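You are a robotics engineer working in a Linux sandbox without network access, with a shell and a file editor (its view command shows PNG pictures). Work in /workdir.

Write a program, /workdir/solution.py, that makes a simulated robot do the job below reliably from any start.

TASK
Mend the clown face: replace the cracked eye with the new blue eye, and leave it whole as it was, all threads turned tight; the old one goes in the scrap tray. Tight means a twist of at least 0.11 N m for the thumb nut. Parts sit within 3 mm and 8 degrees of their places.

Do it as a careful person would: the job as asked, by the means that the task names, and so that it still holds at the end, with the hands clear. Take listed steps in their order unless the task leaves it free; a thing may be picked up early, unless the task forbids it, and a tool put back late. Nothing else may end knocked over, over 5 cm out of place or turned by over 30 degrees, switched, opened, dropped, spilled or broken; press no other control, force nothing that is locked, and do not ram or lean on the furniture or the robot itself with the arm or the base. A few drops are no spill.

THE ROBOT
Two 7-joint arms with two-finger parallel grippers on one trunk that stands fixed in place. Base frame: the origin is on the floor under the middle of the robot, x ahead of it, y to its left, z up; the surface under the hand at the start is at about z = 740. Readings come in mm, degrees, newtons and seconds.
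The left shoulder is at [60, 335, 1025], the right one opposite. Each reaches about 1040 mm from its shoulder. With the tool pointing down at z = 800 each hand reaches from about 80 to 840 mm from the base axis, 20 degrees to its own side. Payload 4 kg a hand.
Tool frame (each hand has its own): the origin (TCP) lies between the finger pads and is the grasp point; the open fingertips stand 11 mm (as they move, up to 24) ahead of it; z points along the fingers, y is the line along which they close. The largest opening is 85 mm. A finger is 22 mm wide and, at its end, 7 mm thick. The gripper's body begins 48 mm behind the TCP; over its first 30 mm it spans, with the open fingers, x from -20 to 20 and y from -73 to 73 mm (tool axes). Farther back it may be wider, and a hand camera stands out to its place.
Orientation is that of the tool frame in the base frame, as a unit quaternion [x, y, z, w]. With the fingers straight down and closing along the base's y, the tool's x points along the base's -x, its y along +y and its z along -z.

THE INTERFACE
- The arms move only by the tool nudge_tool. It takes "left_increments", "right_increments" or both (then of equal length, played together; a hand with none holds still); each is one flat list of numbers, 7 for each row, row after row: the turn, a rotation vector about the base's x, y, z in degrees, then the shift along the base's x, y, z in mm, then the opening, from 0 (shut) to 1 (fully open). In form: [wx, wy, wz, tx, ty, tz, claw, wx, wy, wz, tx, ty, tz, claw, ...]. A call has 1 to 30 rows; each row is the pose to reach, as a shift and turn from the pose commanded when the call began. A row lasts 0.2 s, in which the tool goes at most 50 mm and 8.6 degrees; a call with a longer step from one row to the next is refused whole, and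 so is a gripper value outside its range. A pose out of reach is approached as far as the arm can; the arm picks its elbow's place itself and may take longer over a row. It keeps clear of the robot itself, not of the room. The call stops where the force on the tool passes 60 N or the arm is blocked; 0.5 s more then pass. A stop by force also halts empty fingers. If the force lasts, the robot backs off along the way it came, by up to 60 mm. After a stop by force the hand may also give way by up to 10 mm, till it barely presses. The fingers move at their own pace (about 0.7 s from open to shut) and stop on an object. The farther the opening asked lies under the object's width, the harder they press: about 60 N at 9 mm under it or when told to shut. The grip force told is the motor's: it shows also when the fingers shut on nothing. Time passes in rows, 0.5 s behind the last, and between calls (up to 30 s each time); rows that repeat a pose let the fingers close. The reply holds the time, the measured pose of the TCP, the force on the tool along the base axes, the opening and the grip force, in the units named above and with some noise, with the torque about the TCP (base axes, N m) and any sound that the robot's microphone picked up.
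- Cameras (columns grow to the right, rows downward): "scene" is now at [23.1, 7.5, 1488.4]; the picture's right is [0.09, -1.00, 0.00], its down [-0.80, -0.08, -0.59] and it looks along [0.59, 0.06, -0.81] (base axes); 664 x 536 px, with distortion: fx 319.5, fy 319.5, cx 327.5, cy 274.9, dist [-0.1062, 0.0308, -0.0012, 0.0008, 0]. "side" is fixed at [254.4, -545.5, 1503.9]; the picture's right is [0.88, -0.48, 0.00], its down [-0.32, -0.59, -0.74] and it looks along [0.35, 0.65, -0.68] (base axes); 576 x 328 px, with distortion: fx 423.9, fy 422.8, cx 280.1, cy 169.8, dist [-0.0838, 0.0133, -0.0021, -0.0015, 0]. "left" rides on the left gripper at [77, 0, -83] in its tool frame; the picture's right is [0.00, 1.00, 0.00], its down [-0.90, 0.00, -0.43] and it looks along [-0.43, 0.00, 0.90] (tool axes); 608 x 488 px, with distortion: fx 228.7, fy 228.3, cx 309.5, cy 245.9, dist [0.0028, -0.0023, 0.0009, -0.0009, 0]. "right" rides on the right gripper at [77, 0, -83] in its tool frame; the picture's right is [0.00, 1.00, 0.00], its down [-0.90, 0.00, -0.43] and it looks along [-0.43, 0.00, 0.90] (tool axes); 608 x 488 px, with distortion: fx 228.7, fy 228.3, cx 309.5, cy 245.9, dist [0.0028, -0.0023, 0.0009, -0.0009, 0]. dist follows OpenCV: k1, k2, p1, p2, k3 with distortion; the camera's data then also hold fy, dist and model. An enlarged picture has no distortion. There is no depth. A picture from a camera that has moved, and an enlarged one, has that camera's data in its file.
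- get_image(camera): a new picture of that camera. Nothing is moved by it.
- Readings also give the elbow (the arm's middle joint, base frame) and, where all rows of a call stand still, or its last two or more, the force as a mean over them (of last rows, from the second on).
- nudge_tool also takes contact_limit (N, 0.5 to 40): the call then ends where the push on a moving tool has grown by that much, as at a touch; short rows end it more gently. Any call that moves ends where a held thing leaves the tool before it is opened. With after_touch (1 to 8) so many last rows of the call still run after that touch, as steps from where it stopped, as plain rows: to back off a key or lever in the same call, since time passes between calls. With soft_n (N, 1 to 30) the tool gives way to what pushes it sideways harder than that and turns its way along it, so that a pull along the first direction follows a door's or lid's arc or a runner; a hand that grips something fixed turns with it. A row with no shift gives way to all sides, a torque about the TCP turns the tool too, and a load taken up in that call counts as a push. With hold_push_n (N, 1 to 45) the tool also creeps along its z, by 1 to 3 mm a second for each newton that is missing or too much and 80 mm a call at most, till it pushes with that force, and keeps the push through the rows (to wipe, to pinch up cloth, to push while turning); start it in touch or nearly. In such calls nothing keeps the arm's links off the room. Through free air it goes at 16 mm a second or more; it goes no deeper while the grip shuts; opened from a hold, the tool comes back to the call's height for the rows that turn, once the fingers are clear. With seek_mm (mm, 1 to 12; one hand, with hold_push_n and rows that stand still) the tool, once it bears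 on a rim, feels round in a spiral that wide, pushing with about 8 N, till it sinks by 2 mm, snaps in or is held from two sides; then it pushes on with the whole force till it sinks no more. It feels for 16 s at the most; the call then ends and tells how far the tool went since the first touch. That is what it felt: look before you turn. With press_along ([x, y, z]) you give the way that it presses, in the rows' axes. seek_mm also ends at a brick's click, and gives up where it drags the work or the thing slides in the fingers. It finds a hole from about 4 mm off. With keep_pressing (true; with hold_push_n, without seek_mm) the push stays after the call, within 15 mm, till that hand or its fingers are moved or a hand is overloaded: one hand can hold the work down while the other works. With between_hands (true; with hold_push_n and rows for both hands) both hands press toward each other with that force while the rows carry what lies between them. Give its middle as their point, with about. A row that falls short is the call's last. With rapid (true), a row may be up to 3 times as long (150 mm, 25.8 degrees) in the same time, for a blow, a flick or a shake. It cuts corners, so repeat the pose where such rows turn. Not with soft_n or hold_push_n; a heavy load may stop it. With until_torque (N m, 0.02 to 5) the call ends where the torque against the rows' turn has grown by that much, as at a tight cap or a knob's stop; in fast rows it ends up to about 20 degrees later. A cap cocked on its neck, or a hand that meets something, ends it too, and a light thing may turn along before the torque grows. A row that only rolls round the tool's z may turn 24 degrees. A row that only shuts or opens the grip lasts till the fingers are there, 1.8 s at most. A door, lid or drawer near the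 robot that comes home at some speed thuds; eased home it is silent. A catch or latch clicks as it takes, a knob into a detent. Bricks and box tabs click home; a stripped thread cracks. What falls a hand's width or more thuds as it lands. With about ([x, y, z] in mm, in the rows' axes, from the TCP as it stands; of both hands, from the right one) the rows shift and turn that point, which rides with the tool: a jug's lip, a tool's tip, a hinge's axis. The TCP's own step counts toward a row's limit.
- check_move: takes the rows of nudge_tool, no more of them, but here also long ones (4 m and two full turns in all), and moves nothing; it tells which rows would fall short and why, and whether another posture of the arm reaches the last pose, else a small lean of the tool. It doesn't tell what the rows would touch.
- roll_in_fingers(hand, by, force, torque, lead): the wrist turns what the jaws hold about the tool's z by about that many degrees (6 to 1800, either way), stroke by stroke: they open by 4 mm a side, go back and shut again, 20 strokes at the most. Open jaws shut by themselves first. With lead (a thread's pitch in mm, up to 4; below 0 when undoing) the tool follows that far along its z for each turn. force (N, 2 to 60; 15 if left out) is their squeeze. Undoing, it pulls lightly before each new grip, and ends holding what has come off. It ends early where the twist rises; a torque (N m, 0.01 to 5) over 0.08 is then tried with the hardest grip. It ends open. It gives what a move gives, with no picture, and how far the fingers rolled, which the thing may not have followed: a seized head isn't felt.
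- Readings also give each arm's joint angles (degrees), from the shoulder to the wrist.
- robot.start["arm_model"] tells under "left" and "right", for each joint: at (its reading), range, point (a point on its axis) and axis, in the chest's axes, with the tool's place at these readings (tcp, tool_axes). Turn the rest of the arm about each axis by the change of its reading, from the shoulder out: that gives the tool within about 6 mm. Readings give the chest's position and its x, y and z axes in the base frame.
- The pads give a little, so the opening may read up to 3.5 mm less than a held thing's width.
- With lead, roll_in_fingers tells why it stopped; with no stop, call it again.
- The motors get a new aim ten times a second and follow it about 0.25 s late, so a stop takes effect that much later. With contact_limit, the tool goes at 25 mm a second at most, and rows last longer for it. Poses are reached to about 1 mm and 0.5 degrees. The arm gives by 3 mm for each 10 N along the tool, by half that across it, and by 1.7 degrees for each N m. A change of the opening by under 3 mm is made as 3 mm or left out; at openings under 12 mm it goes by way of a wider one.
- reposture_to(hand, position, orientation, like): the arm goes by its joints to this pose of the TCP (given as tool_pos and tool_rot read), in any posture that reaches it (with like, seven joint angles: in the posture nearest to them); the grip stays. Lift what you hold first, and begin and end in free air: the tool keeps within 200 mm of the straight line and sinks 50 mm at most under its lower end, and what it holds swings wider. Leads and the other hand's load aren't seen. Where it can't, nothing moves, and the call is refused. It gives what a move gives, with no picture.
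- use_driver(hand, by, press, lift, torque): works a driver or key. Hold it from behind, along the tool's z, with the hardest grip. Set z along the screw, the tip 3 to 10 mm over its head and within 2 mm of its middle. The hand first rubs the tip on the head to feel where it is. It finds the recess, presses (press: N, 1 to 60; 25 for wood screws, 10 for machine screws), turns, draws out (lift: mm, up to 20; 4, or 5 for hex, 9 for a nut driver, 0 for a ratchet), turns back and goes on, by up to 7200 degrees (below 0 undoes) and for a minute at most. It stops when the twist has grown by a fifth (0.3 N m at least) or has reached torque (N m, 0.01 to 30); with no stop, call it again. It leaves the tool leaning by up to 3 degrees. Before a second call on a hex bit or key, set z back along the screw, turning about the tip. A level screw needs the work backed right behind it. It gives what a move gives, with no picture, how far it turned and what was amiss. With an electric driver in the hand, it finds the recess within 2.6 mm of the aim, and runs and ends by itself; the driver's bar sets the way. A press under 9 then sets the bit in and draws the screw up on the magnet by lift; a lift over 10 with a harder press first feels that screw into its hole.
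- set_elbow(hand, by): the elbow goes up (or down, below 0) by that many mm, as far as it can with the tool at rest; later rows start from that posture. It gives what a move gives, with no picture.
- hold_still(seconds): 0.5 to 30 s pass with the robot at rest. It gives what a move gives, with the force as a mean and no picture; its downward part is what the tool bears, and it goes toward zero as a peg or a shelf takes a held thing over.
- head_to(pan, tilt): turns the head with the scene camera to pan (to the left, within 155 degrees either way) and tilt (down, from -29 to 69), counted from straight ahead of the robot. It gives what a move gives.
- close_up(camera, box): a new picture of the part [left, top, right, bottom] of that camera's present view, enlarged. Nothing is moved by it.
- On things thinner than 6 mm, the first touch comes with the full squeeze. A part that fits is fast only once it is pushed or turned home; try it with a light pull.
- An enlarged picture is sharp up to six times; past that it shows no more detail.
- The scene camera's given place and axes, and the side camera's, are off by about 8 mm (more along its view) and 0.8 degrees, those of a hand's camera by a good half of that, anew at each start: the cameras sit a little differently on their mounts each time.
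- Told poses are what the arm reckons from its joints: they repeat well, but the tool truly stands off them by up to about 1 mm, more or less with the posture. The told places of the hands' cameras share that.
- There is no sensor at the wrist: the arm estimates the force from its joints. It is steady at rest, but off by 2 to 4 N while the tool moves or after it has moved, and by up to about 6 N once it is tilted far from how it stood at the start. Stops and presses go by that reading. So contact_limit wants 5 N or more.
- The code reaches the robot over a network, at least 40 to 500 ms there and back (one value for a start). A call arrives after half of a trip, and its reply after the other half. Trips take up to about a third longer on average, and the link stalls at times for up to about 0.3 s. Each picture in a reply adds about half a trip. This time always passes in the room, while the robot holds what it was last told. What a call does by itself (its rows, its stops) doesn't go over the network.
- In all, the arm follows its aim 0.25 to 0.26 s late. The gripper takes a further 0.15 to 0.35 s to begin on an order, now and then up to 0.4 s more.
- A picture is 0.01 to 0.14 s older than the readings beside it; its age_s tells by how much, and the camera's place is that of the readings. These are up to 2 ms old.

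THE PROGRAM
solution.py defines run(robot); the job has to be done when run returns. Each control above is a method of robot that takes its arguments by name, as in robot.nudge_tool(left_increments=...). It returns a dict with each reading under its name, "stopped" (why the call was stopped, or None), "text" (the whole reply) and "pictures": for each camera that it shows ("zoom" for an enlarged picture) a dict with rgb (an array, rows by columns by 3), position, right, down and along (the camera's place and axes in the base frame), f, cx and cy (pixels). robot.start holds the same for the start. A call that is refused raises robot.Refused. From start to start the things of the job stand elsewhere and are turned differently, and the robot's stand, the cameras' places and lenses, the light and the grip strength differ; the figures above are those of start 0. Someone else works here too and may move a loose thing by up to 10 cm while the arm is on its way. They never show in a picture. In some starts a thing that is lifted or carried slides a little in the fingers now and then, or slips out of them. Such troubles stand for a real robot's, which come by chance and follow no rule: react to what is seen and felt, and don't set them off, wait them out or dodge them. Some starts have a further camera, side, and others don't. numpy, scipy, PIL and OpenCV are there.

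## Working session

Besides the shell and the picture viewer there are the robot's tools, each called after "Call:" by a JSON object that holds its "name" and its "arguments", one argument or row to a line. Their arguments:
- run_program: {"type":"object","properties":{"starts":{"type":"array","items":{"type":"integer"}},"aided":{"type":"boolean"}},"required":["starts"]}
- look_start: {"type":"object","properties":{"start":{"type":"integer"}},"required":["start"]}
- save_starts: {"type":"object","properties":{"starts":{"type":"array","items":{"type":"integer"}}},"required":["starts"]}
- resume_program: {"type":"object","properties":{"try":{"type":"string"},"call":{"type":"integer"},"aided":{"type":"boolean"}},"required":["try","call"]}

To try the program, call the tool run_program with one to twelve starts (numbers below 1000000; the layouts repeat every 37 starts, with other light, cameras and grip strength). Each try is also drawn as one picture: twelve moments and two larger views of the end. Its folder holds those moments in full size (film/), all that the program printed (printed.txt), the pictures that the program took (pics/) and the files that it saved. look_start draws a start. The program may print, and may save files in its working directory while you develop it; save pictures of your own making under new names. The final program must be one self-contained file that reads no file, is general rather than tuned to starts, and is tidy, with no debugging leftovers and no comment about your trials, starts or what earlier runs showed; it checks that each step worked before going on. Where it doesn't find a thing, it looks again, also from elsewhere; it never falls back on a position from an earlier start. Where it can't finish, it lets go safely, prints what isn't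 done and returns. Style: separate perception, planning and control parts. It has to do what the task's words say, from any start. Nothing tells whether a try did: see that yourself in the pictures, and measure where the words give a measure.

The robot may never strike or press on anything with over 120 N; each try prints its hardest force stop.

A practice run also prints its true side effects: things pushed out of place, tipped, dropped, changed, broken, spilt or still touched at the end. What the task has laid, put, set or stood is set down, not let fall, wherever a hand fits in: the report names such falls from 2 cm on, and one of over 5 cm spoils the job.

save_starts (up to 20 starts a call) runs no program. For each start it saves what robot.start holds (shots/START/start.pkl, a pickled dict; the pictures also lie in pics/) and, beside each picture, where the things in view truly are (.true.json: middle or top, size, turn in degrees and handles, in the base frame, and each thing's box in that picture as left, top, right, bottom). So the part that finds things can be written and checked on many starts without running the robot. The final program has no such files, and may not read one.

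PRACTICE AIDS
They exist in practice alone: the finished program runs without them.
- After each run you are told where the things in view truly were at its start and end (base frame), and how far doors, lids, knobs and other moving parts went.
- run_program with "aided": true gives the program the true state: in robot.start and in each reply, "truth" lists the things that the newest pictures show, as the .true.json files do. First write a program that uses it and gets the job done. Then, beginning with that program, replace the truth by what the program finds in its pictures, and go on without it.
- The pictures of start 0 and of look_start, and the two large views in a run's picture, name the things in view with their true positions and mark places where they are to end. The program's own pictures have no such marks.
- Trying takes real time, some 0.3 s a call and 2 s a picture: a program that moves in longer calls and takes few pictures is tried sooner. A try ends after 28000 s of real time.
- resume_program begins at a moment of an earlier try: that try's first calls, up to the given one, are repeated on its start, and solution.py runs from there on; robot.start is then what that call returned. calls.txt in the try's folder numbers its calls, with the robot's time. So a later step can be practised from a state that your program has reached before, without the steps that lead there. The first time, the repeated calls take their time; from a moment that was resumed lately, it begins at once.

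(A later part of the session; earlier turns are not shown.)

```bash
cd /workdir; ls; wc -l src/*.py; cat src/f_arm.py
```

```text
build.sh
dev
m0.png
m1.png
m2.png
mont.py
pics
runs
shots
solution.py
src
src_022
src_025
src_030
start0
summ.py
  136 src/a_head.py
  228 src/b_shapes.py
  249 src/c_core.py
  174 src/d_find.py
  419 src/e_plan.py
  437 src/f_arm.py
  348 src/g_job.py
 1991 total
# ======================================================================================
# Control: the arm and its camera
# ======================================================================================

SHUT = 0.0
EMPTY = 2.0


class Setback(Exception):
    """Something did not go as planned; the step may be tried again."""


class Lost(Setback):
    """A part has been searched for in vain, so that further tries are of no use."""


class Arm:
    """One arm. Its rows count from the pose last commanded, so that pose is kept as `aim`."""

    def __init__(self, robot, side):
        self.robot, self.side, self.reply = robot, side, robot.start
        self.span = Span(self.reply, side)
        self.aim, self.grip = self.tool, min(self.opening, WIDE_OPEN)

    def reading(self, name):
        return self.reply[f'{self.side}_{name}']

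    @property
    def tool(self):
        axes = Rotation.from_quat(self.reading('tool_rot')).as_matrix()
        return pose(self.reading('tool_pos'), axes)

    @property
    def opening(self):
        return self.reading('opening')

    def increments(self, rows):
        flat = [(*turn_vector(tool @ inverse(self.aim)), *(tool - self.aim)[:3, 3],
                 grip / WIDE_OPEN) for tool, grip in rows]
        return {f'{self.side}_increments': np.ravel(flat).tolist()}

    def can_follow(self, tools):
        """Asks the robot whether the arm can go through some poses one after the other."""
        path = [tool for first, last in zip([self.aim, *tools], tools)
                for tool in self.span.between(first, last, 300.0, 60.0)]
        rows = self.increments([(tool, self.grip) for tool in path[:30]])
        try:
            return 'fall short' not in self.robot.check_move(**rows)['text']
        except self.robot.Refused:
            return True

    def play(self, rows, **options):
        """Runs rows of (pose, opening), and tells whether they were stopped on the way."""
        try:
            self.reply = self.robot.nudge_tool(**self.increments(rows), **options)
        except self.robot.Refused as refusal:
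            raise Setback(f'a move was refused ({refusal})') from refusal
        (last, self.grip), text = rows[-1], self.reply['text']
        way = (last - self.aim)[:3, 3]
        if 'now the measured one' in text or 'out of reach' in text:
            self.aim = self.tool
        elif self.reply['stopped'] and way @ way > 1:
            self.aim = shifted(self.aim, way * (way @ (self.tool - self.aim)[:3, 3]) / (way @ way))
        else:
            self.aim = last
        if 'left the tool' in text:
            raise Setback('the part slipped out of the fingers')
        return bool(self.reply['stopped'])

    def move(self, target, grip=None, step=30.0, rest=0, way=None, **options):
        """Goes to a pose, straight or by a given way, and tells whether it was stopped."""
        tools = (way or self.span.between(self.aim, target, step)) + [target] * rest
        rows = [(tool, self.grip if grip is None else grip) for tool in tools]
        size = 30 if difference(self.aim, target)[1] < 150 else 20
        return any(self.play(rows[at:at + size], **options) for at in range(0, len(rows), size))

    def glide(self, target, grip=None, rest=1, way=None):
        """A move through free air, which also keeps the aim true to where the tool is."""
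        for path in (way, None):
            if self.move(target, grip, rest=rest, way=path):
                raise Setback('the arm was stopped in free air')
            distance, angle = difference(self.tool, target)
            if distance < 2.5 and angle < 2:
                spin = turn(0.2 * turn_vector(self.tool @ inverse(target)))
                self.aim = shifted(pose(target[:3, 3], spin @ target[:3, :3]),
                                   0.2 * (self.tool - target)[:3, 3])
                return
            self.aim = self.tool
        raise Setback('the arm does not reach that far')

    def take_posture(self, joints):
        """Goes to the posture that is nearest to some joint angles and leaves the tool as it is."""
        with suppress(self.robot.Refused):
            self.reply = self.robot.reposture_to(
                hand=self.side, position=self.reading('tool_pos'),
                orientation=self.reading('tool_rot'), like=joints)
            self.aim = self.tool

    def set_grip(self, grip):
        self.play([(self.aim, grip)] * 2)

    def feel_toward(self, target, force, step):
        """Goes toward a pose until something holds the tool up; tells how far short it ends.

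        The force reading wavers in a move, so a stop only counts if a second try gets no farther.
        """
        way, short = unit((target - self.aim)[:3, 3]), np.inf
        while True:
            stopped = self.move(target, step=step, contact_limit=force)
            before, short = short, float(way @ (target - self.tool)[:3, 3])
            if not stopped or short > before - 1.0:
                return short


class Sight:
    """Enlarged pictures, which have no distortion, from an arm's camera or else from the head's."""

    def __init__(self, robot, arm=None):
        self.robot, self.arm, self.camera = robot, arm, Camera()
        self.name = arm.side if arm else 'scene'
        picture = robot.get_image(camera=self.name)['pictures'][self.name]
        learn_wood(View(picture, self.camera))
        self.size = np.array(picture['rgb'].shape[1::-1])
        self.focal, self.centre = picture['f'], np.array([picture['cx'], picture['cy']])
        self.offsets = []

    def snap(self, middle, share):
        """A view of a share of the picture's width and height round a pixel."""
        half = self.size * np.clip(share, 0.12, 1) / 2
        middle = np.clip(middle, half, self.size - half)
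        box = [int(round(edge)) for edge in (*(middle - half), *(middle + half))]
        picture = self.robot.close_up(camera=self.name, box=box)['pictures']['zoom']
        if not self.arm:
            return View(picture, self.camera)
        # A hand camera's told place is up to date, but stands off the arm's own readings.
        tool = told_pose(picture) @ inverse(CAMERA_IN_TOOL)
        self.offsets.append((tool - self.arm.tool)[:3, 3])
        place = tool[:3, 3] - np.median(self.offsets, axis=0)
        return View(picture, self.camera, place, self.arm.opening)

    def wide(self):
        return self.snap(self.size / 2, 1.0)

    def zoom(self, point, radius):
        """A view from the hand of a ball round a point."""
        local = carry(inverse(self.arm.tool @ CAMERA_IN_TOOL @ self.camera.mount), point)
        scale = self.focal / max(local[2], 30.0)
        return self.snap(self.centre + scale * local[:2], 2 * scale * radius / self.size[1])


class Hand:
    """An arm with its camera on the bench: it looks, picks up and puts down."""

    def __init__(self, arm, sight, bench):
        self.arm, self.sight, self.bench, self.span = arm, sight, bench, arm.span
        self.hold = None
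        self.last_seen, self.fallen = {}, set()

    # Getting about and looking.

    def points(self, grip):
        """The hand, with its fingers anywhere from now to that opening, and its load."""
        hold = self.hold
        more = carry(hold.place, hold.part.points) if hold else hand_points(round(grip))
        return np.vstack([hand_points(round(self.arm.opening)), more])

    def travel(self, tool, grip=None):
        """Goes to a pose, clear of everything. Empty fingers take their new opening on the way."""
        arm = self.arm
        grip = arm.grip if grip is None or self.hold else grip
        if np.linalg.norm((tool - arm.aim)[:2, 3]) > 4 or difference(arm.aim, tool)[1] > 5:
            route = plan_route(Relief(self.bench), self.span, arm.aim, tool, self.points(grip))
            if route is None:
                raise Setback('there is no clear way')
            if difference(arm.aim, route[0])[0] > 1:
                arm.glide(route[0], rest=0)
            arm.glide(route[-1], grip, rest=0, way=route[1:])
        arm.glide(tool, grip, rest=2)

    def go_and_face(self, target, distance, yaw=0.0, lean=0.0, grip=WIDE_OPEN):
        """Points the fingers at a target; the yaw counts toward the arm's own side."""
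        tool = plan_viewpoint(Relief(self.bench), self.span, self.points(grip), target, distance,
                              yaw * self.span.sign, lean)
        if tool is None:
            raise Setback('there is no room for the hand')
        self.travel(tool, grip)

    def with_load(self, view):
        if self.hold:
            place = view.tool @ self.hold.place
            view.blinds += [carry(place, solid) for solid in self.hold.part.solids]
        return view

    def view_of(self, part, place, border=10.0):
        return self.sight.zoom(carry(place, part.centre), part.radius + border)

    def forget(self, part):
        if part in self.bench.places:
            self.last_seen[part.name] = carry(self.bench.places.pop(part), part.centre)

    def confirm(self, part, reach=4.0):
        """Looks at a part where it should be and corrects its place; tells how far that was off."""
        bench = self.bench
        place = bench.places[part]
        view = self.with_load(self.view_of(part, place))
        if not facing_outlines(part.shape, place, view.origin):
            return 0.0
        found = refine(part, place, [view], bench.solids(part), reach)
        if found.score < part.sure:
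            self.forget(part)
            raise Setback(f'the {part.name} is not where it should be')
        bench.places[part] = found.place
        return difference(found.place, place)[0]

    def examine(self, guises, lead):
        """Looks closely from two sides at what may be a part in one of its guises.

        Notes the place of the guise that it finds there and gives that guise, or else None.
        """
        bench, views, radius = self.bench, [], guises[0].radius
        for yaw in (0, 55):
            self.go_and_face(lead, 85 + radius, yaw)
            views.append(self.with_load(self.sight.zoom(lead, radius + 40)))
        for guise in guises:
            points = [point for point in middles(guise, views, bench.table, bench.lookalikes(guise))
                      if bench.may_hold(guise, point)]
            for point in sorted(points, key=lambda point: np.linalg.norm(point - lead))[:2]:
                found = recognise(guise, point, views, bench.table, bench.solids(guise))
                if found.score > guise.sure:
                    bench.places[guise] = found.place
                    return guise
        return None

    def leads(self, guises, tried):
        """Patches on the table or the head that may be a part, in a wide view from here."""
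        bench = self.bench
        view = self.with_load(self.sight.wide())
        levels = (bench.table, np.inf), (bench.head[2, 3], 55)
        return [patch.place for guise, (level, radius) in product(guises, levels)
                for patch in patches(view, guise, level, bench.lookalikes(guise))
                if bench.may_hold(guise, patch.place)
                and np.linalg.norm(patch.place[:2] - bench.head[:2, 3]) < radius
                and all(np.linalg.norm(patch.place - other) > 15 for other in tried)]

    def follow_leads(self, guises, near, tried):
        """Examines a few leads in view, first those in the open and near a point."""
        def doubt(lead):
            return np.linalg.norm((lead - near)[:2]) + 5 * self.bench.clutter_at(lead)

        for _ in range(3):
            leads = self.leads(guises, tried)
            if not leads:
                break
            tried.append(min(leads, key=doubt))
            with suppress(Setback):
                found = self.examine(guises, tried[-1])
                if found:
                    return found
        return None

    def search(self, part):
        """Looks for a part: first round where it was last seen, then from all round the head.

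        Gives the guise in which it was found.
        """
        head, guises = self.bench.head[:3, 3], GUISES.get(part, [part])
        near = self.last_seen.get(part.name, head)
        outlooks = [near, *(head + (x, y, 0) for x, y in ((0, 0), (-130, 0), (0, 140), (0, -140)))]
        for yaw in (0, 80, -25, 40):
            tried = []
            for target in outlooks:
                with suppress(Setback):
                    self.go_and_face([*target[:2], self.bench.table], 200, yaw)
                    found = self.follow_leads(guises, near, tried)
                    if found:
                        return found
        raise Lost(f'the {part.name} is nowhere to be seen')

    # Picking up.

    def first_in_reach(self, plans, source=None):
        """The first plan that the robot, too, takes to be within the arm's reach."""
        for plan in plans[:1] + plans[1::12]:
            places = [plan.goal] if source is None else [source, plan.goal]
            if self.arm.can_follow([shifted(place @ plan.grasp, UP * height)
                                    for place in places for height in (HOVER, 0, HOVER)]):
                return plan
        return None

    def choose_grasp(self, part, destination):
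        """A grasp for the way to a destination, or else for a stop on the table to change grip."""
        relief = Relief(self.bench, part)
        for stop in (destination, Parking()):
            plans = plan_carry(relief, self.span, part, stop.goals(relief, self.span, part))
            plan = self.first_in_reach(plans, self.bench.places[part])
            if plan:
                return plan.grasp, stop
        return None, None

    def fish_out(self, part):
        """Moves a part that offers no proper grip into the open, held whichever way it comes."""
        snatch = plan_snatch(Relief(self.bench, part), self.span, part)
        try:
            if snatch is None:
                raise Setback(f'the hand cannot get at the {part.name}')
            self.take(part, *snatch)
            self.shed()
        finally:
            self.forget(part)

    def take(self, part, grasp, breadth=None):
        """Looks, comes down round a part, looks again, grips it and lifts it.

        With a breadth, the part may turn in the closing fingers, and any hold will do.
        """
        arm, bench = self.arm, self.bench
        least, width = (EMPTY, breadth) if breadth else (part.width - 2.5, part.width)
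        self.travel(backed(bench.places[part] @ grasp, HOVER), width + FINGER_PLAY)
        if self.confirm(part) > 0.7:
            arm.glide(backed(bench.places[part] @ grasp, HOVER), rest=0)
        if arm.feel_toward(bench.places[part] @ grasp, 8, 8.0) > 2.5:
            self.forget(part)
            raise Setback(f'the fingers met something on their way to the {part.name}')
        if self.confirm(part, 3.0) > 2.5:
            raise Setback(f'the {part.name} has moved')
        arm.set_grip(SHUT)
        if not least < arm.opening < width + 2.5:
            self.forget(part)
            raise Setback(f'the fingers did not get hold of the {part.name}')
        place = bench.places[part]
        hold = take_hold(part, place, self.view_of(part, place), bench.solids(part))
        self.lift(hold)

    def lift(self, hold):
        """Draws a gripped part out of its seat, gently at first. Only the plate may need a pull."""
        arm, part = self.arm, hold.part
        start = arm.aim
        if not Parking().has(self.bench, part):
            arm.move(shifted(start, UP * 3), rest=2)
            clear = shifted(start, UP * (part.depth + 2))
            stuck = (arm.move(clear, step=4.0) if part is PLATE
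                     else arm.feel_toward(clear, 10, 4.0) > 2.5)
            if stuck:
                arm.move(start, step=4.0)
                raise Setback(f'the {part.name} does not come off')
        self.hold = hold
        self.forget(part)

    # Putting down.

    def check_load(self):
        """Looks at the part in the fingers; tells whether it lies as it did before."""
        before, arm = self.hold, self.arm
        if abs(arm.opening - before.part.width) > 6:
            raise Setback(f'the {before.part.name} is no longer in the fingers')
        after = check_hold(before, self.view_of(before.part, arm.tool @ before.place))
        self.hold = after or before
        return after is before

    def choose_goal(self, destination):
        part, relief = self.hold.part, Relief(self.bench)
        # Now that the part is held, the fingertips may as well brush what it is put on.
        grasp = backed(inverse(self.hold.place), 2.0)
        plans = plan_put(relief, self.span, part, grasp[None], np.zeros(1),
                         destination.goals(relief, self.span, part))
        plan = self.first_in_reach(plans)
        if plan is None:
            raise Setback(f'the {part.name} cannot be put down as it is held')
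        return plan.goal

    def put(self, destination):
        """Carries the held part over a destination, lowers it until it bears and lets go."""
        arm, part = self.arm, self.hold.part
        goal = self.choose_goal(destination)
        clearance = UP * (destination.depth(part) + 10)
        self.travel(shifted(goal @ inverse(self.hold.place), clearance))
        if not self.check_load():
            goal = self.choose_goal(destination)
            self.travel(shifted(goal @ inverse(self.hold.place), clearance))
        tool = goal @ inverse(self.hold.place)
        height = self.lower(tool)
        if isinstance(destination, Seat) and height > destination.tolerance:
            arm.play([(arm.aim, SHUT)] * 2, hold_push_n=6, seek_mm=3, press_along=[0, 0, -1])
            arm.aim = arm.tool
            height = self.lower(pose([*arm.aim[:2, 3], tool[2, 3]], arm.aim[:3, :3]))
        if not -6 < height < destination.tolerance:
            arm.move(shifted(arm.aim, clearance + UP * max(0, -height)), step=4.0)
            raise Setback(f'the {part.name} does not go down into its place')
        self.let_go(pose([*(arm.tool @ self.hold.place)[:2, 3], goal[2, 3]], goal[:3, :3]))
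        self.confirm(part)

    def lower(self, tool):
        """Lowers the load until it bears; tells how far above the given pose the tool then is."""
        return self.arm.feel_toward(shifted(tool, -8 * UP), 5, 2.5) - 8

    def let_go(self, place):
        part, self.hold = self.hold.part, None
        self.bench.places[part] = place
        self.fallen.discard(part)
        self.arm.set_grip(min(self.arm.opening + FINGER_PLAY, WIDE_OPEN))
        self.arm.glide(withdrawal(part, self.arm.aim), rest=2)

    def shed(self):
        """Lays the load down however it is held: on an open spot, or failing that right here."""
        arm, bench, hold = self.arm, self.bench, self.hold
        plans = plan_shedding(Relief(bench), self.span, hold.part, inverse(hold.place), arm.opening)
        for plan in islice(plans, 20):
            tool = plan.goal @ plan.grasp
            if arm.can_follow([shifted(tool, UP * HOVER), tool, withdrawal(hold.part, tool)]):
                with suppress(Setback):
                    self.travel(shifted(tool, UP * 15))
                break
        if arm.opening <= EMPTY:
            raise Setback('the part slipped out of the fingers')
        self.lower(shifted(arm.aim, -UP * (arm.aim[2, 3] - bench.table - PINCH_AHEAD)))
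        self.let_go(arm.tool @ hold.place)

    def recover(self):
        """After a setback: lays down what is still held, and leaves the fingers open and clear.

        A part that has caused trouble is forgotten, so that it is examined afresh.
        """
        arm, part = self.arm, self.hold and self.hold.part
        for lay_down in (lambda: self.put(Parking()), self.shed):
            if self.hold and arm.opening > EMPTY:
                with suppress(Setback):
                    lay_down()
        if self.hold and arm.opening <= EMPTY:
            self.last_seen[part.name], self.hold = carry(arm.tool, (0, 0, PINCH_AHEAD)), None
            self.fallen.add(part)
        self.forget(part)
        with suppress(Setback):
            if not self.hold:
                arm.set_grip(max(arm.grip, 27))
            arm.glide(raised(arm.aim, self.bench.table + 130))
```

```bash
cd /workdir; cat src/a_head.py src/c_core.py
```

```text
"""Mends the clown face: swaps its cracked eye for the new blue one.

The face plate, the thumb nut and the eye clamp come off and are laid on the table, the cracked
eye goes into the scrap tray, and everything goes back over the new eye. One arm does the work
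and sees by its hand camera. Lengths are in mm, angles in degrees, poses are 4 x 4 matrices.

The file has four parts: geometry, perception, planning and control.
"""
from collections import namedtuple
from contextlib import suppress
from functools import lru_cache
from itertools import islice, product

import cv2
import numpy as np
from scipy import ndimage
from scipy.spatial import ConvexHull
from scipy.spatial.transform import Rotation


# ======================================================================================
# Geometry: poses, and the shapes of the parts and of the hand
# ======================================================================================

UP = np.array([0.0, 0.0, 1.0])


def turn(vector):
    """The rotation matrix of a rotation vector in degrees."""
    return Rotation.from_rotvec(vector, degrees=True).as_matrix()


def turn_vector(matrix):
    return Rotation.from_matrix(matrix[:3, :3]).as_rotvec(degrees=True)


def pose(place=(0, 0, 0), axes=None):
    matrix = np.eye(4)
    matrix[:3, 3] = place
    if axes is not None:
        matrix[:3, :3] = axes
    return matrix


def upright(place, heading=0.0):
    return pose(place, turn(UP * heading))


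def spun(heading):
    return upright((0, 0, 0), heading)


def shifted(matrix, shift):
    return pose(matrix[:3, 3] + shift, matrix[:3, :3])


def raised(matrix, height):
    """A pose, lifted if need be so that it is no lower than a height."""
    return shifted(matrix, UP * max(0.0, height - matrix[2, 3]))


def carry(matrix, points):
    """Points given in the frame of a pose, in the outer frame."""
    return np.asarray(points, float) @ matrix[:3, :3].T + matrix[:3, 3]


def inverse(matrix):
    return pose(-matrix[:3, :3].T @ matrix[:3, 3], matrix[:3, :3].T)


def unit(vector):
    return vector / np.linalg.norm(vector, axis=-1, keepdims=True)


def bearing(vector):
    return float(np.degrees(np.arctan2(vector[1], vector[0])))


def angle_between(first, second):
    return float(np.degrees(np.arccos(np.clip(unit(first) @ unit(second), -1, 1))))


def difference(first, second):
    """How far two poses are apart, and by what angle."""
    return (np.linalg.norm((first - second)[:3, 3]),
            np.linalg.norm(turn_vector(first @ inverse(second))))


def wrapped(angle):
    return (angle + 180) % 360 - 180


def tilt_of(matrix):
    return angle_between(matrix[:3, 2], UP)


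def arc(radius, height, centre=(0, 0), first=0, last=360, step=1.0):
    """Points on a level circle, about `step` apart."""
    count = max(8, int(np.radians(abs(last - first)) * radius / step))
    angles = np.radians(np.linspace(first, last, count, endpoint=False))
    return np.c_[centre[0] + radius * np.cos(angles), centre[1] + radius * np.sin(angles),
                 np.full(count, float(height))]


def lathe(profile, centre=(0, 0), step=1.0):
    """Points on a round body, from the (radius, height) pairs of its profile."""
    return np.vstack([arc(radius, height, centre, step=step) for radius, height in profile])


def dome(radius, rise, base, first=0):
    """The profile of an egg's end, from a latitude on."""
    latitudes = np.radians(np.arange(first, 89, 7))
    return list(zip(radius * np.cos(latitudes), base + rise * np.sin(latitudes)))


def corners(xs, ys, zs):
    return np.array([(x, y, z) for x in xs for y in ys for z in zs], float)


def prism(points, height):
    return np.vstack([points, points + UP * height])


def mirrored(half):
    """A closed curve from its half on one side of the x axis."""
    return np.vstack([half, half[::-1] * [1, -1, 1]])


def wire(solid, step=3.0):
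    """Points along all edges of a convex solid."""
    faces = ConvexHull(solid).simplices
    pairs = np.unique(np.sort(np.vstack([faces[:, :2], faces[:, 1:], faces[:, ::2]])), axis=0)
    return np.vstack([np.linspace(start, end, 2 + int(np.linalg.norm(end - start) / step))
                      for start, end in solid[pairs]])


# ======================================================================================
# Perception: pictures, colours and the fitting of outlines
# ======================================================================================

def ramp(values, low, high):
    return np.clip((values - low) / (high - low), 0, 1)


# How much a pixel looks like each material, from its redness, yellowness and brightness,
# all three as logarithms and counted from the table's wood.
MATERIALS = {
    'wood': lambda red, yellow, light: (ramp(np.hypot(red, yellow), 0.16, 0.08)
                                        * ramp(light, -1.1, -0.7)),
    'red': lambda red, yellow, light: ramp(red, 0.35, 0.85),
    'blue': lambda red, yellow, light: ramp(red, -0.25, -0.6),
    'brass': lambda red, yellow, light: ramp(yellow, 0.05, 0.45),
    'skin': lambda red, yellow, light: ramp(red - yellow, 0.03, 0.13) * ramp(yellow, -0.26, -0.16),
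    'grey': lambda red, yellow, light: ramp(red + yellow, 0.05, -0.4),
    'pale': lambda red, yellow, light: ramp(red + yellow, 0, -0.26) * ramp(light, -0.7, -0.3),
    'slate': lambda red, yellow, light: ramp(red + yellow, 0, -0.3) * ramp(light, -0.1, -0.5),
    'dark': lambda red, yellow, light: ramp(light, -0.4, -1.3),
    'shade': lambda red, yellow, light: -1.5 * light,
}


class Camera:
    """What has been learnt about a camera: its error on the mount and the colour of wood in it."""

    def __init__(self):
        self.mount = np.eye(4)
        self.wood = None


def told_pose(picture):
    axes = np.array([picture[name] for name in ('right', 'down', 'along')], float).T
    return pose(picture['position'], Rotation.from_matrix(axes).as_matrix())


class View:
    """An undistorted picture and the place it was taken from.

    A view from the hand also knows the tool's pose and the opening, and what the hand blocks.
    """

    def __init__(self, picture, camera, tool_place=None, opening=None):
        self.rgb = np.asarray(picture['rgb'], np.float32)
        self.camera = camera
        self.focal = float(picture['f'])
        self.centre = np.array([picture['cx'], picture['cy']], float)
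        self.told = told_pose(picture)
        self.opening, self.tool, self.blinds = opening, None, []
        if tool_place is not None:
            self.tool = pose(tool_place, (self.told @ inverse(CAMERA_IN_TOOL))[:3, :3])
            self.told = self.tool @ CAMERA_IN_TOOL
            self.blinds = [carry(self.tool, solid) for solid in hand_in_view(opening)]
        self._colours = None
        self._materials = {}

    @property
    def frame(self):
        return self.told @ self.camera.mount

    @property
    def origin(self):
        return self.frame[:3, 3]

    def project(self, points, frame=None):
        """The pixels of points, and how many pixels a millimetre spans at each."""
        local = carry(inverse(self.frame if frame is None else frame), points)
        scale = self.focal / np.maximum(local[..., 2], 5.0)
        return self.centre + local[..., :2] * scale[..., None], scale

    def ray(self, pixels):
        flat = (np.asarray(pixels, float) - self.centre) / self.focal
        return unit(np.concatenate([flat, np.ones_like(flat[..., :1])], -1) @ self.frame[:3, :3].T)

    def at_height(self, pixels, height):
        ray = self.ray(pixels)
        return self.origin + ray * (height - self.origin[2]) / np.minimum(ray[..., 2:], -0.02)

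    def holds(self, pixels, margin=0):
        size = np.array(self.rgb.shape[1::-1])
        return np.all((pixels >= margin) & (pixels <= size - 1 - margin), axis=-1)

    def cover(self, solids, frame=None):
        """The mask of the pixels that some convex solids cover."""
        mask = np.zeros(self.rgb.shape[:2], np.uint8)
        for solid in solids:
            pixels = np.clip(self.project(solid, frame)[0], -4000, 4000)
            cv2.fillConvexPoly(mask, cv2.convexHull(np.round(pixels).astype(np.int32)), 1)
        return mask.astype(bool)

    def material(self, name):
        if self._colours is None:
            levels = np.log(cv2.GaussianBlur(self.rgb, (0, 0), 0.9) / self.camera.wood + 0.03)
            red, green, blue = np.moveaxis(levels, -1, 0)
            self._colours = red - green, green - blue, green
        if name not in self._materials:
            self._materials[name] = MATERIALS[name](*self._colours)
        return self._materials[name]


def sample(image, pixels):
    return ndimage.map_coordinates(image, [pixels[..., 1], pixels[..., 0]], order=1, mode='nearest')


def trace(outline, place, view, frame):
    """The points of an outline as a view sees it, in the part's frame, and their normals."""
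    points = outline.points
    if outline.solid:
        pixels = view.project(carry(place, points), frame)[0]
        points = points[cv2.convexHull(pixels.astype(np.float32), returnPoints=False)[:, 0]]
        ring = np.vstack([points, points[:1]])
        pixels, scale = view.project(carry(place, ring), frame)
        along = np.r_[0, np.cumsum(np.linalg.norm(np.diff(pixels, axis=0), axis=1))] / scale.mean()
        stations = np.arange(0, along[-1] - 0.4, 0.8)
        points = np.column_stack([np.interp(stations, along, axis) for axis in ring.T])
    pixels = view.project(carry(place, points), frame)[0]
    chords = np.roll(pixels, -1, 0) - np.roll(pixels, 1, 0)
    normals = unit(chords[:, ::-1] * [1, -1] + 1e-9)
    return points, normals * np.sign(np.sum(normals * (pixels - pixels.mean(0))))


EDGE_DOUBT = 0.8
Marks = namedtuple('Marks', 'points normals edges found')


def locate_edges(view, outline, lines, half):
    """Where the outline's material ends on each line of pixels, in samples from the middle.

    The material picks the edge; the steepest change of colour next to it tells its exact place.
    """
    layers = np.array([sample(layer, lines) for layer in np.moveaxis(view.rgb, -1, 0)])
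    steepness = np.linalg.norm(ndimage.gaussian_filter1d(layers, half / 2.5, order=1), axis=0)
    if outline.material is None:
        level = ndimage.uniform_filter1d(np.linalg.norm(layers, axis=0), 2 * half + 1)
        drops = np.minimum(5 * half * steepness / (level + 40), 0.6)
    else:
        kernel = np.r_[np.arange(1, half + 1), 0, -np.arange(half, 0, -1)] / (half * (half + 1) / 2)
        drops = ndimage.correlate1d(sample(view.material(outline.material), lines), kernel)
    middle, rows = lines.shape[1] // 2, np.arange(len(lines))
    places = np.arange(2 * half + 1, 2 * (middle - half))
    nearness = 1 - 0.5 * ((places - middle) / (places[-1] - middle)) ** 2
    picked = places[np.argmax(drops[:, places] * nearness, axis=1)]
    around = picked[:, None] + np.arange(-half, half + 1)
    best = around[rows, np.argmax(steepness[rows[:, None], around], axis=1)]
    before, peak, after = (steepness[rows, best + k] for k in (-1, 0, 1))
    fine = np.clip(0.5 * (after - before) / np.maximum(2 * peak - before - after, 1e-6), -1, 1)
    return best + fine - middle, drops[rows, picked]


def screened(points, origin, screens):
    """Which points have a convex solid, given by its planes, between them and the origin."""
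    hidden = np.zeros(len(points), bool)
    for planes in screens:
        heights = planes[:, :3] @ origin + planes[:, 3] + 0.3
        rates = (points - origin) @ planes[:, :3].T + 1e-12
        crossings = -heights / rates
        enter = np.where(rates < 0, crossings, 0).max(axis=1)
        hidden |= enter < np.where(rates > 0, crossings, 1).min(axis=1).clip(max=0.992)
    return hidden


def facing_outlines(shape, place, origin):
    """Those outlines of a shape that face a camera."""
    return [outline for outline in shape
            if unit(origin - carry(place, outline.points.mean(0))) @ place[:3, 2] * outline.facing
            >= outline.facing ** 2]


def find_edges(shape, place, view, frame, blocked, screens, reach):
    """Looks across each outline of a shape, up to `reach` either way, for the edge it makes."""
    marks = [Marks(np.zeros((0, 3)), np.zeros((0, 2)), np.zeros((0, 2)), np.zeros(0, bool))]
    for outline in facing_outlines(shape, place, frame[:3, 3]):
        points, normals = trace(outline, place, view, frame)
        pixels, scale = view.project(carry(place, points), frame)
        hidden = blocked | view.cover([carry(place, solid) for solid in outline.behind], frame)
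        seen = view.holds(pixels, 2) & (sample(hidden.view(np.uint8), pixels) == 0)
        seen &= ~screened(carry(place, points), frame[:3, 3], screens)
        if not seen.any():
            continue
        points, normals, pixels, scale = points[seen], normals[seen], pixels[seen], scale.mean()
        step = max(0.5, 0.06 * scale)
        half = max(3, int(round(0.4 * scale / step)))
        count = max(3, int(reach * scale / step)) + 2 * half + 1
        lines = pixels[:, None] + np.arange(-count, count + 1)[:, None] * step * normals[:, None]
        offsets, strengths = locate_edges(view, outline, lines, half)
        marks.append(Marks(points, normals, pixels + step * offsets[:, None] * normals,
                           strengths > 0.13))
    return Marks(*(np.concatenate(column) for column in zip(*marks)))


Fit = namedtuple('Fit', 'place score mount')


def fit(shape, guess, views, slack, reach=4.0, axes=np.eye(3), pivot=None, others=(),
        mount_slack=(0,) * 6, anchors=()):
    """Moves a shape from a guess until its outlines lie on the edges in the views.

    `slack` tells how far it is expected to shift along and turn about `axes`, and `mount_slack`
    the same for the camera on its mount; what has no slack stays as it is. `others` are solids
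    that may stand in front of it, `anchors` further (view, shape, pose) triples with a known pose.
    The score is the share of the visible outline that has found its edge.
    """
    slack = np.array([*slack, *mount_slack], float)
    free = np.flatnonzero(slack)
    pivot = carry(guess, shape[0].points.mean(0) if pivot is None else pivot)
    screens = [ConvexHull(solid).equations for solid in others]
    blocked = [view.cover(view.blinds) for view in views]
    blocked += [view.cover([]) for view, _, _ in anchors]

    def unpack(values):
        change = np.zeros(12)
        change[free] = values * slack[free]
        spin = turn(axes @ change[3:6])
        place = pose(pivot - spin @ pivot + axes @ change[:3], spin) @ guess
        sights = [(view, shape, place) for view in views] + list(anchors)
        return sights, sights[0][0].camera.mount @ pose(change[6:9], turn(change[9:]))

    def misses(values, marks):
        sights, mount = unpack(values)
        parts = []
        for (view, _, place), mark in zip(sights, marks):
            pixels, scale = view.project(carry(place, mark.points), view.told @ mount)
            parts.append(np.sum((pixels - mark.edges) * mark.normals, axis=1) / scale)
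        return np.concatenate(parts)

    values = np.zeros(len(free))
    for width in [*np.geomspace(reach, 0.8, 1 + int(2 * np.log2(reach / 0.8))), 0.8]:
        sights, mount = unpack(values)
        marks = [find_edges(outlines, place, view, view.told @ mount, mask, screens, width)
                 for (view, outlines, place), mask in zip(sights, blocked)]
        found = np.concatenate([mark.found for mark in marks])
        if found.sum() < 6:
            return Fit(sights[0][2], 0.0, mount)
        miss = misses(values, marks)
        slopes = np.array([(misses(values + 1e-3 * way, marks) - miss) / 1e-3
                           for way in np.eye(len(free))]).reshape(len(free), len(miss)).T
        for _ in range(3):
            weights = found / (1 + (miss / (0.3 * width)) ** 2) / (EDGE_DOUBT * width) ** 2
            stiffness = slopes.T @ (slopes * weights[:, None]) + np.eye(len(free))
            step = -np.linalg.solve(stiffness, slopes.T @ (weights * miss) + values)
            values, miss = values + step, miss + slopes @ step
    sights, mount = unpack(values)
    tolerance = max(0.45, 0.9 / min(view.project(place[:3, 3])[1] for view, _, place in sights))
    hits = np.sum(found & (np.abs(miss) < tolerance))
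    return Fit(sights[0][2], float(hits / max(len(miss), 40)), mount)
```

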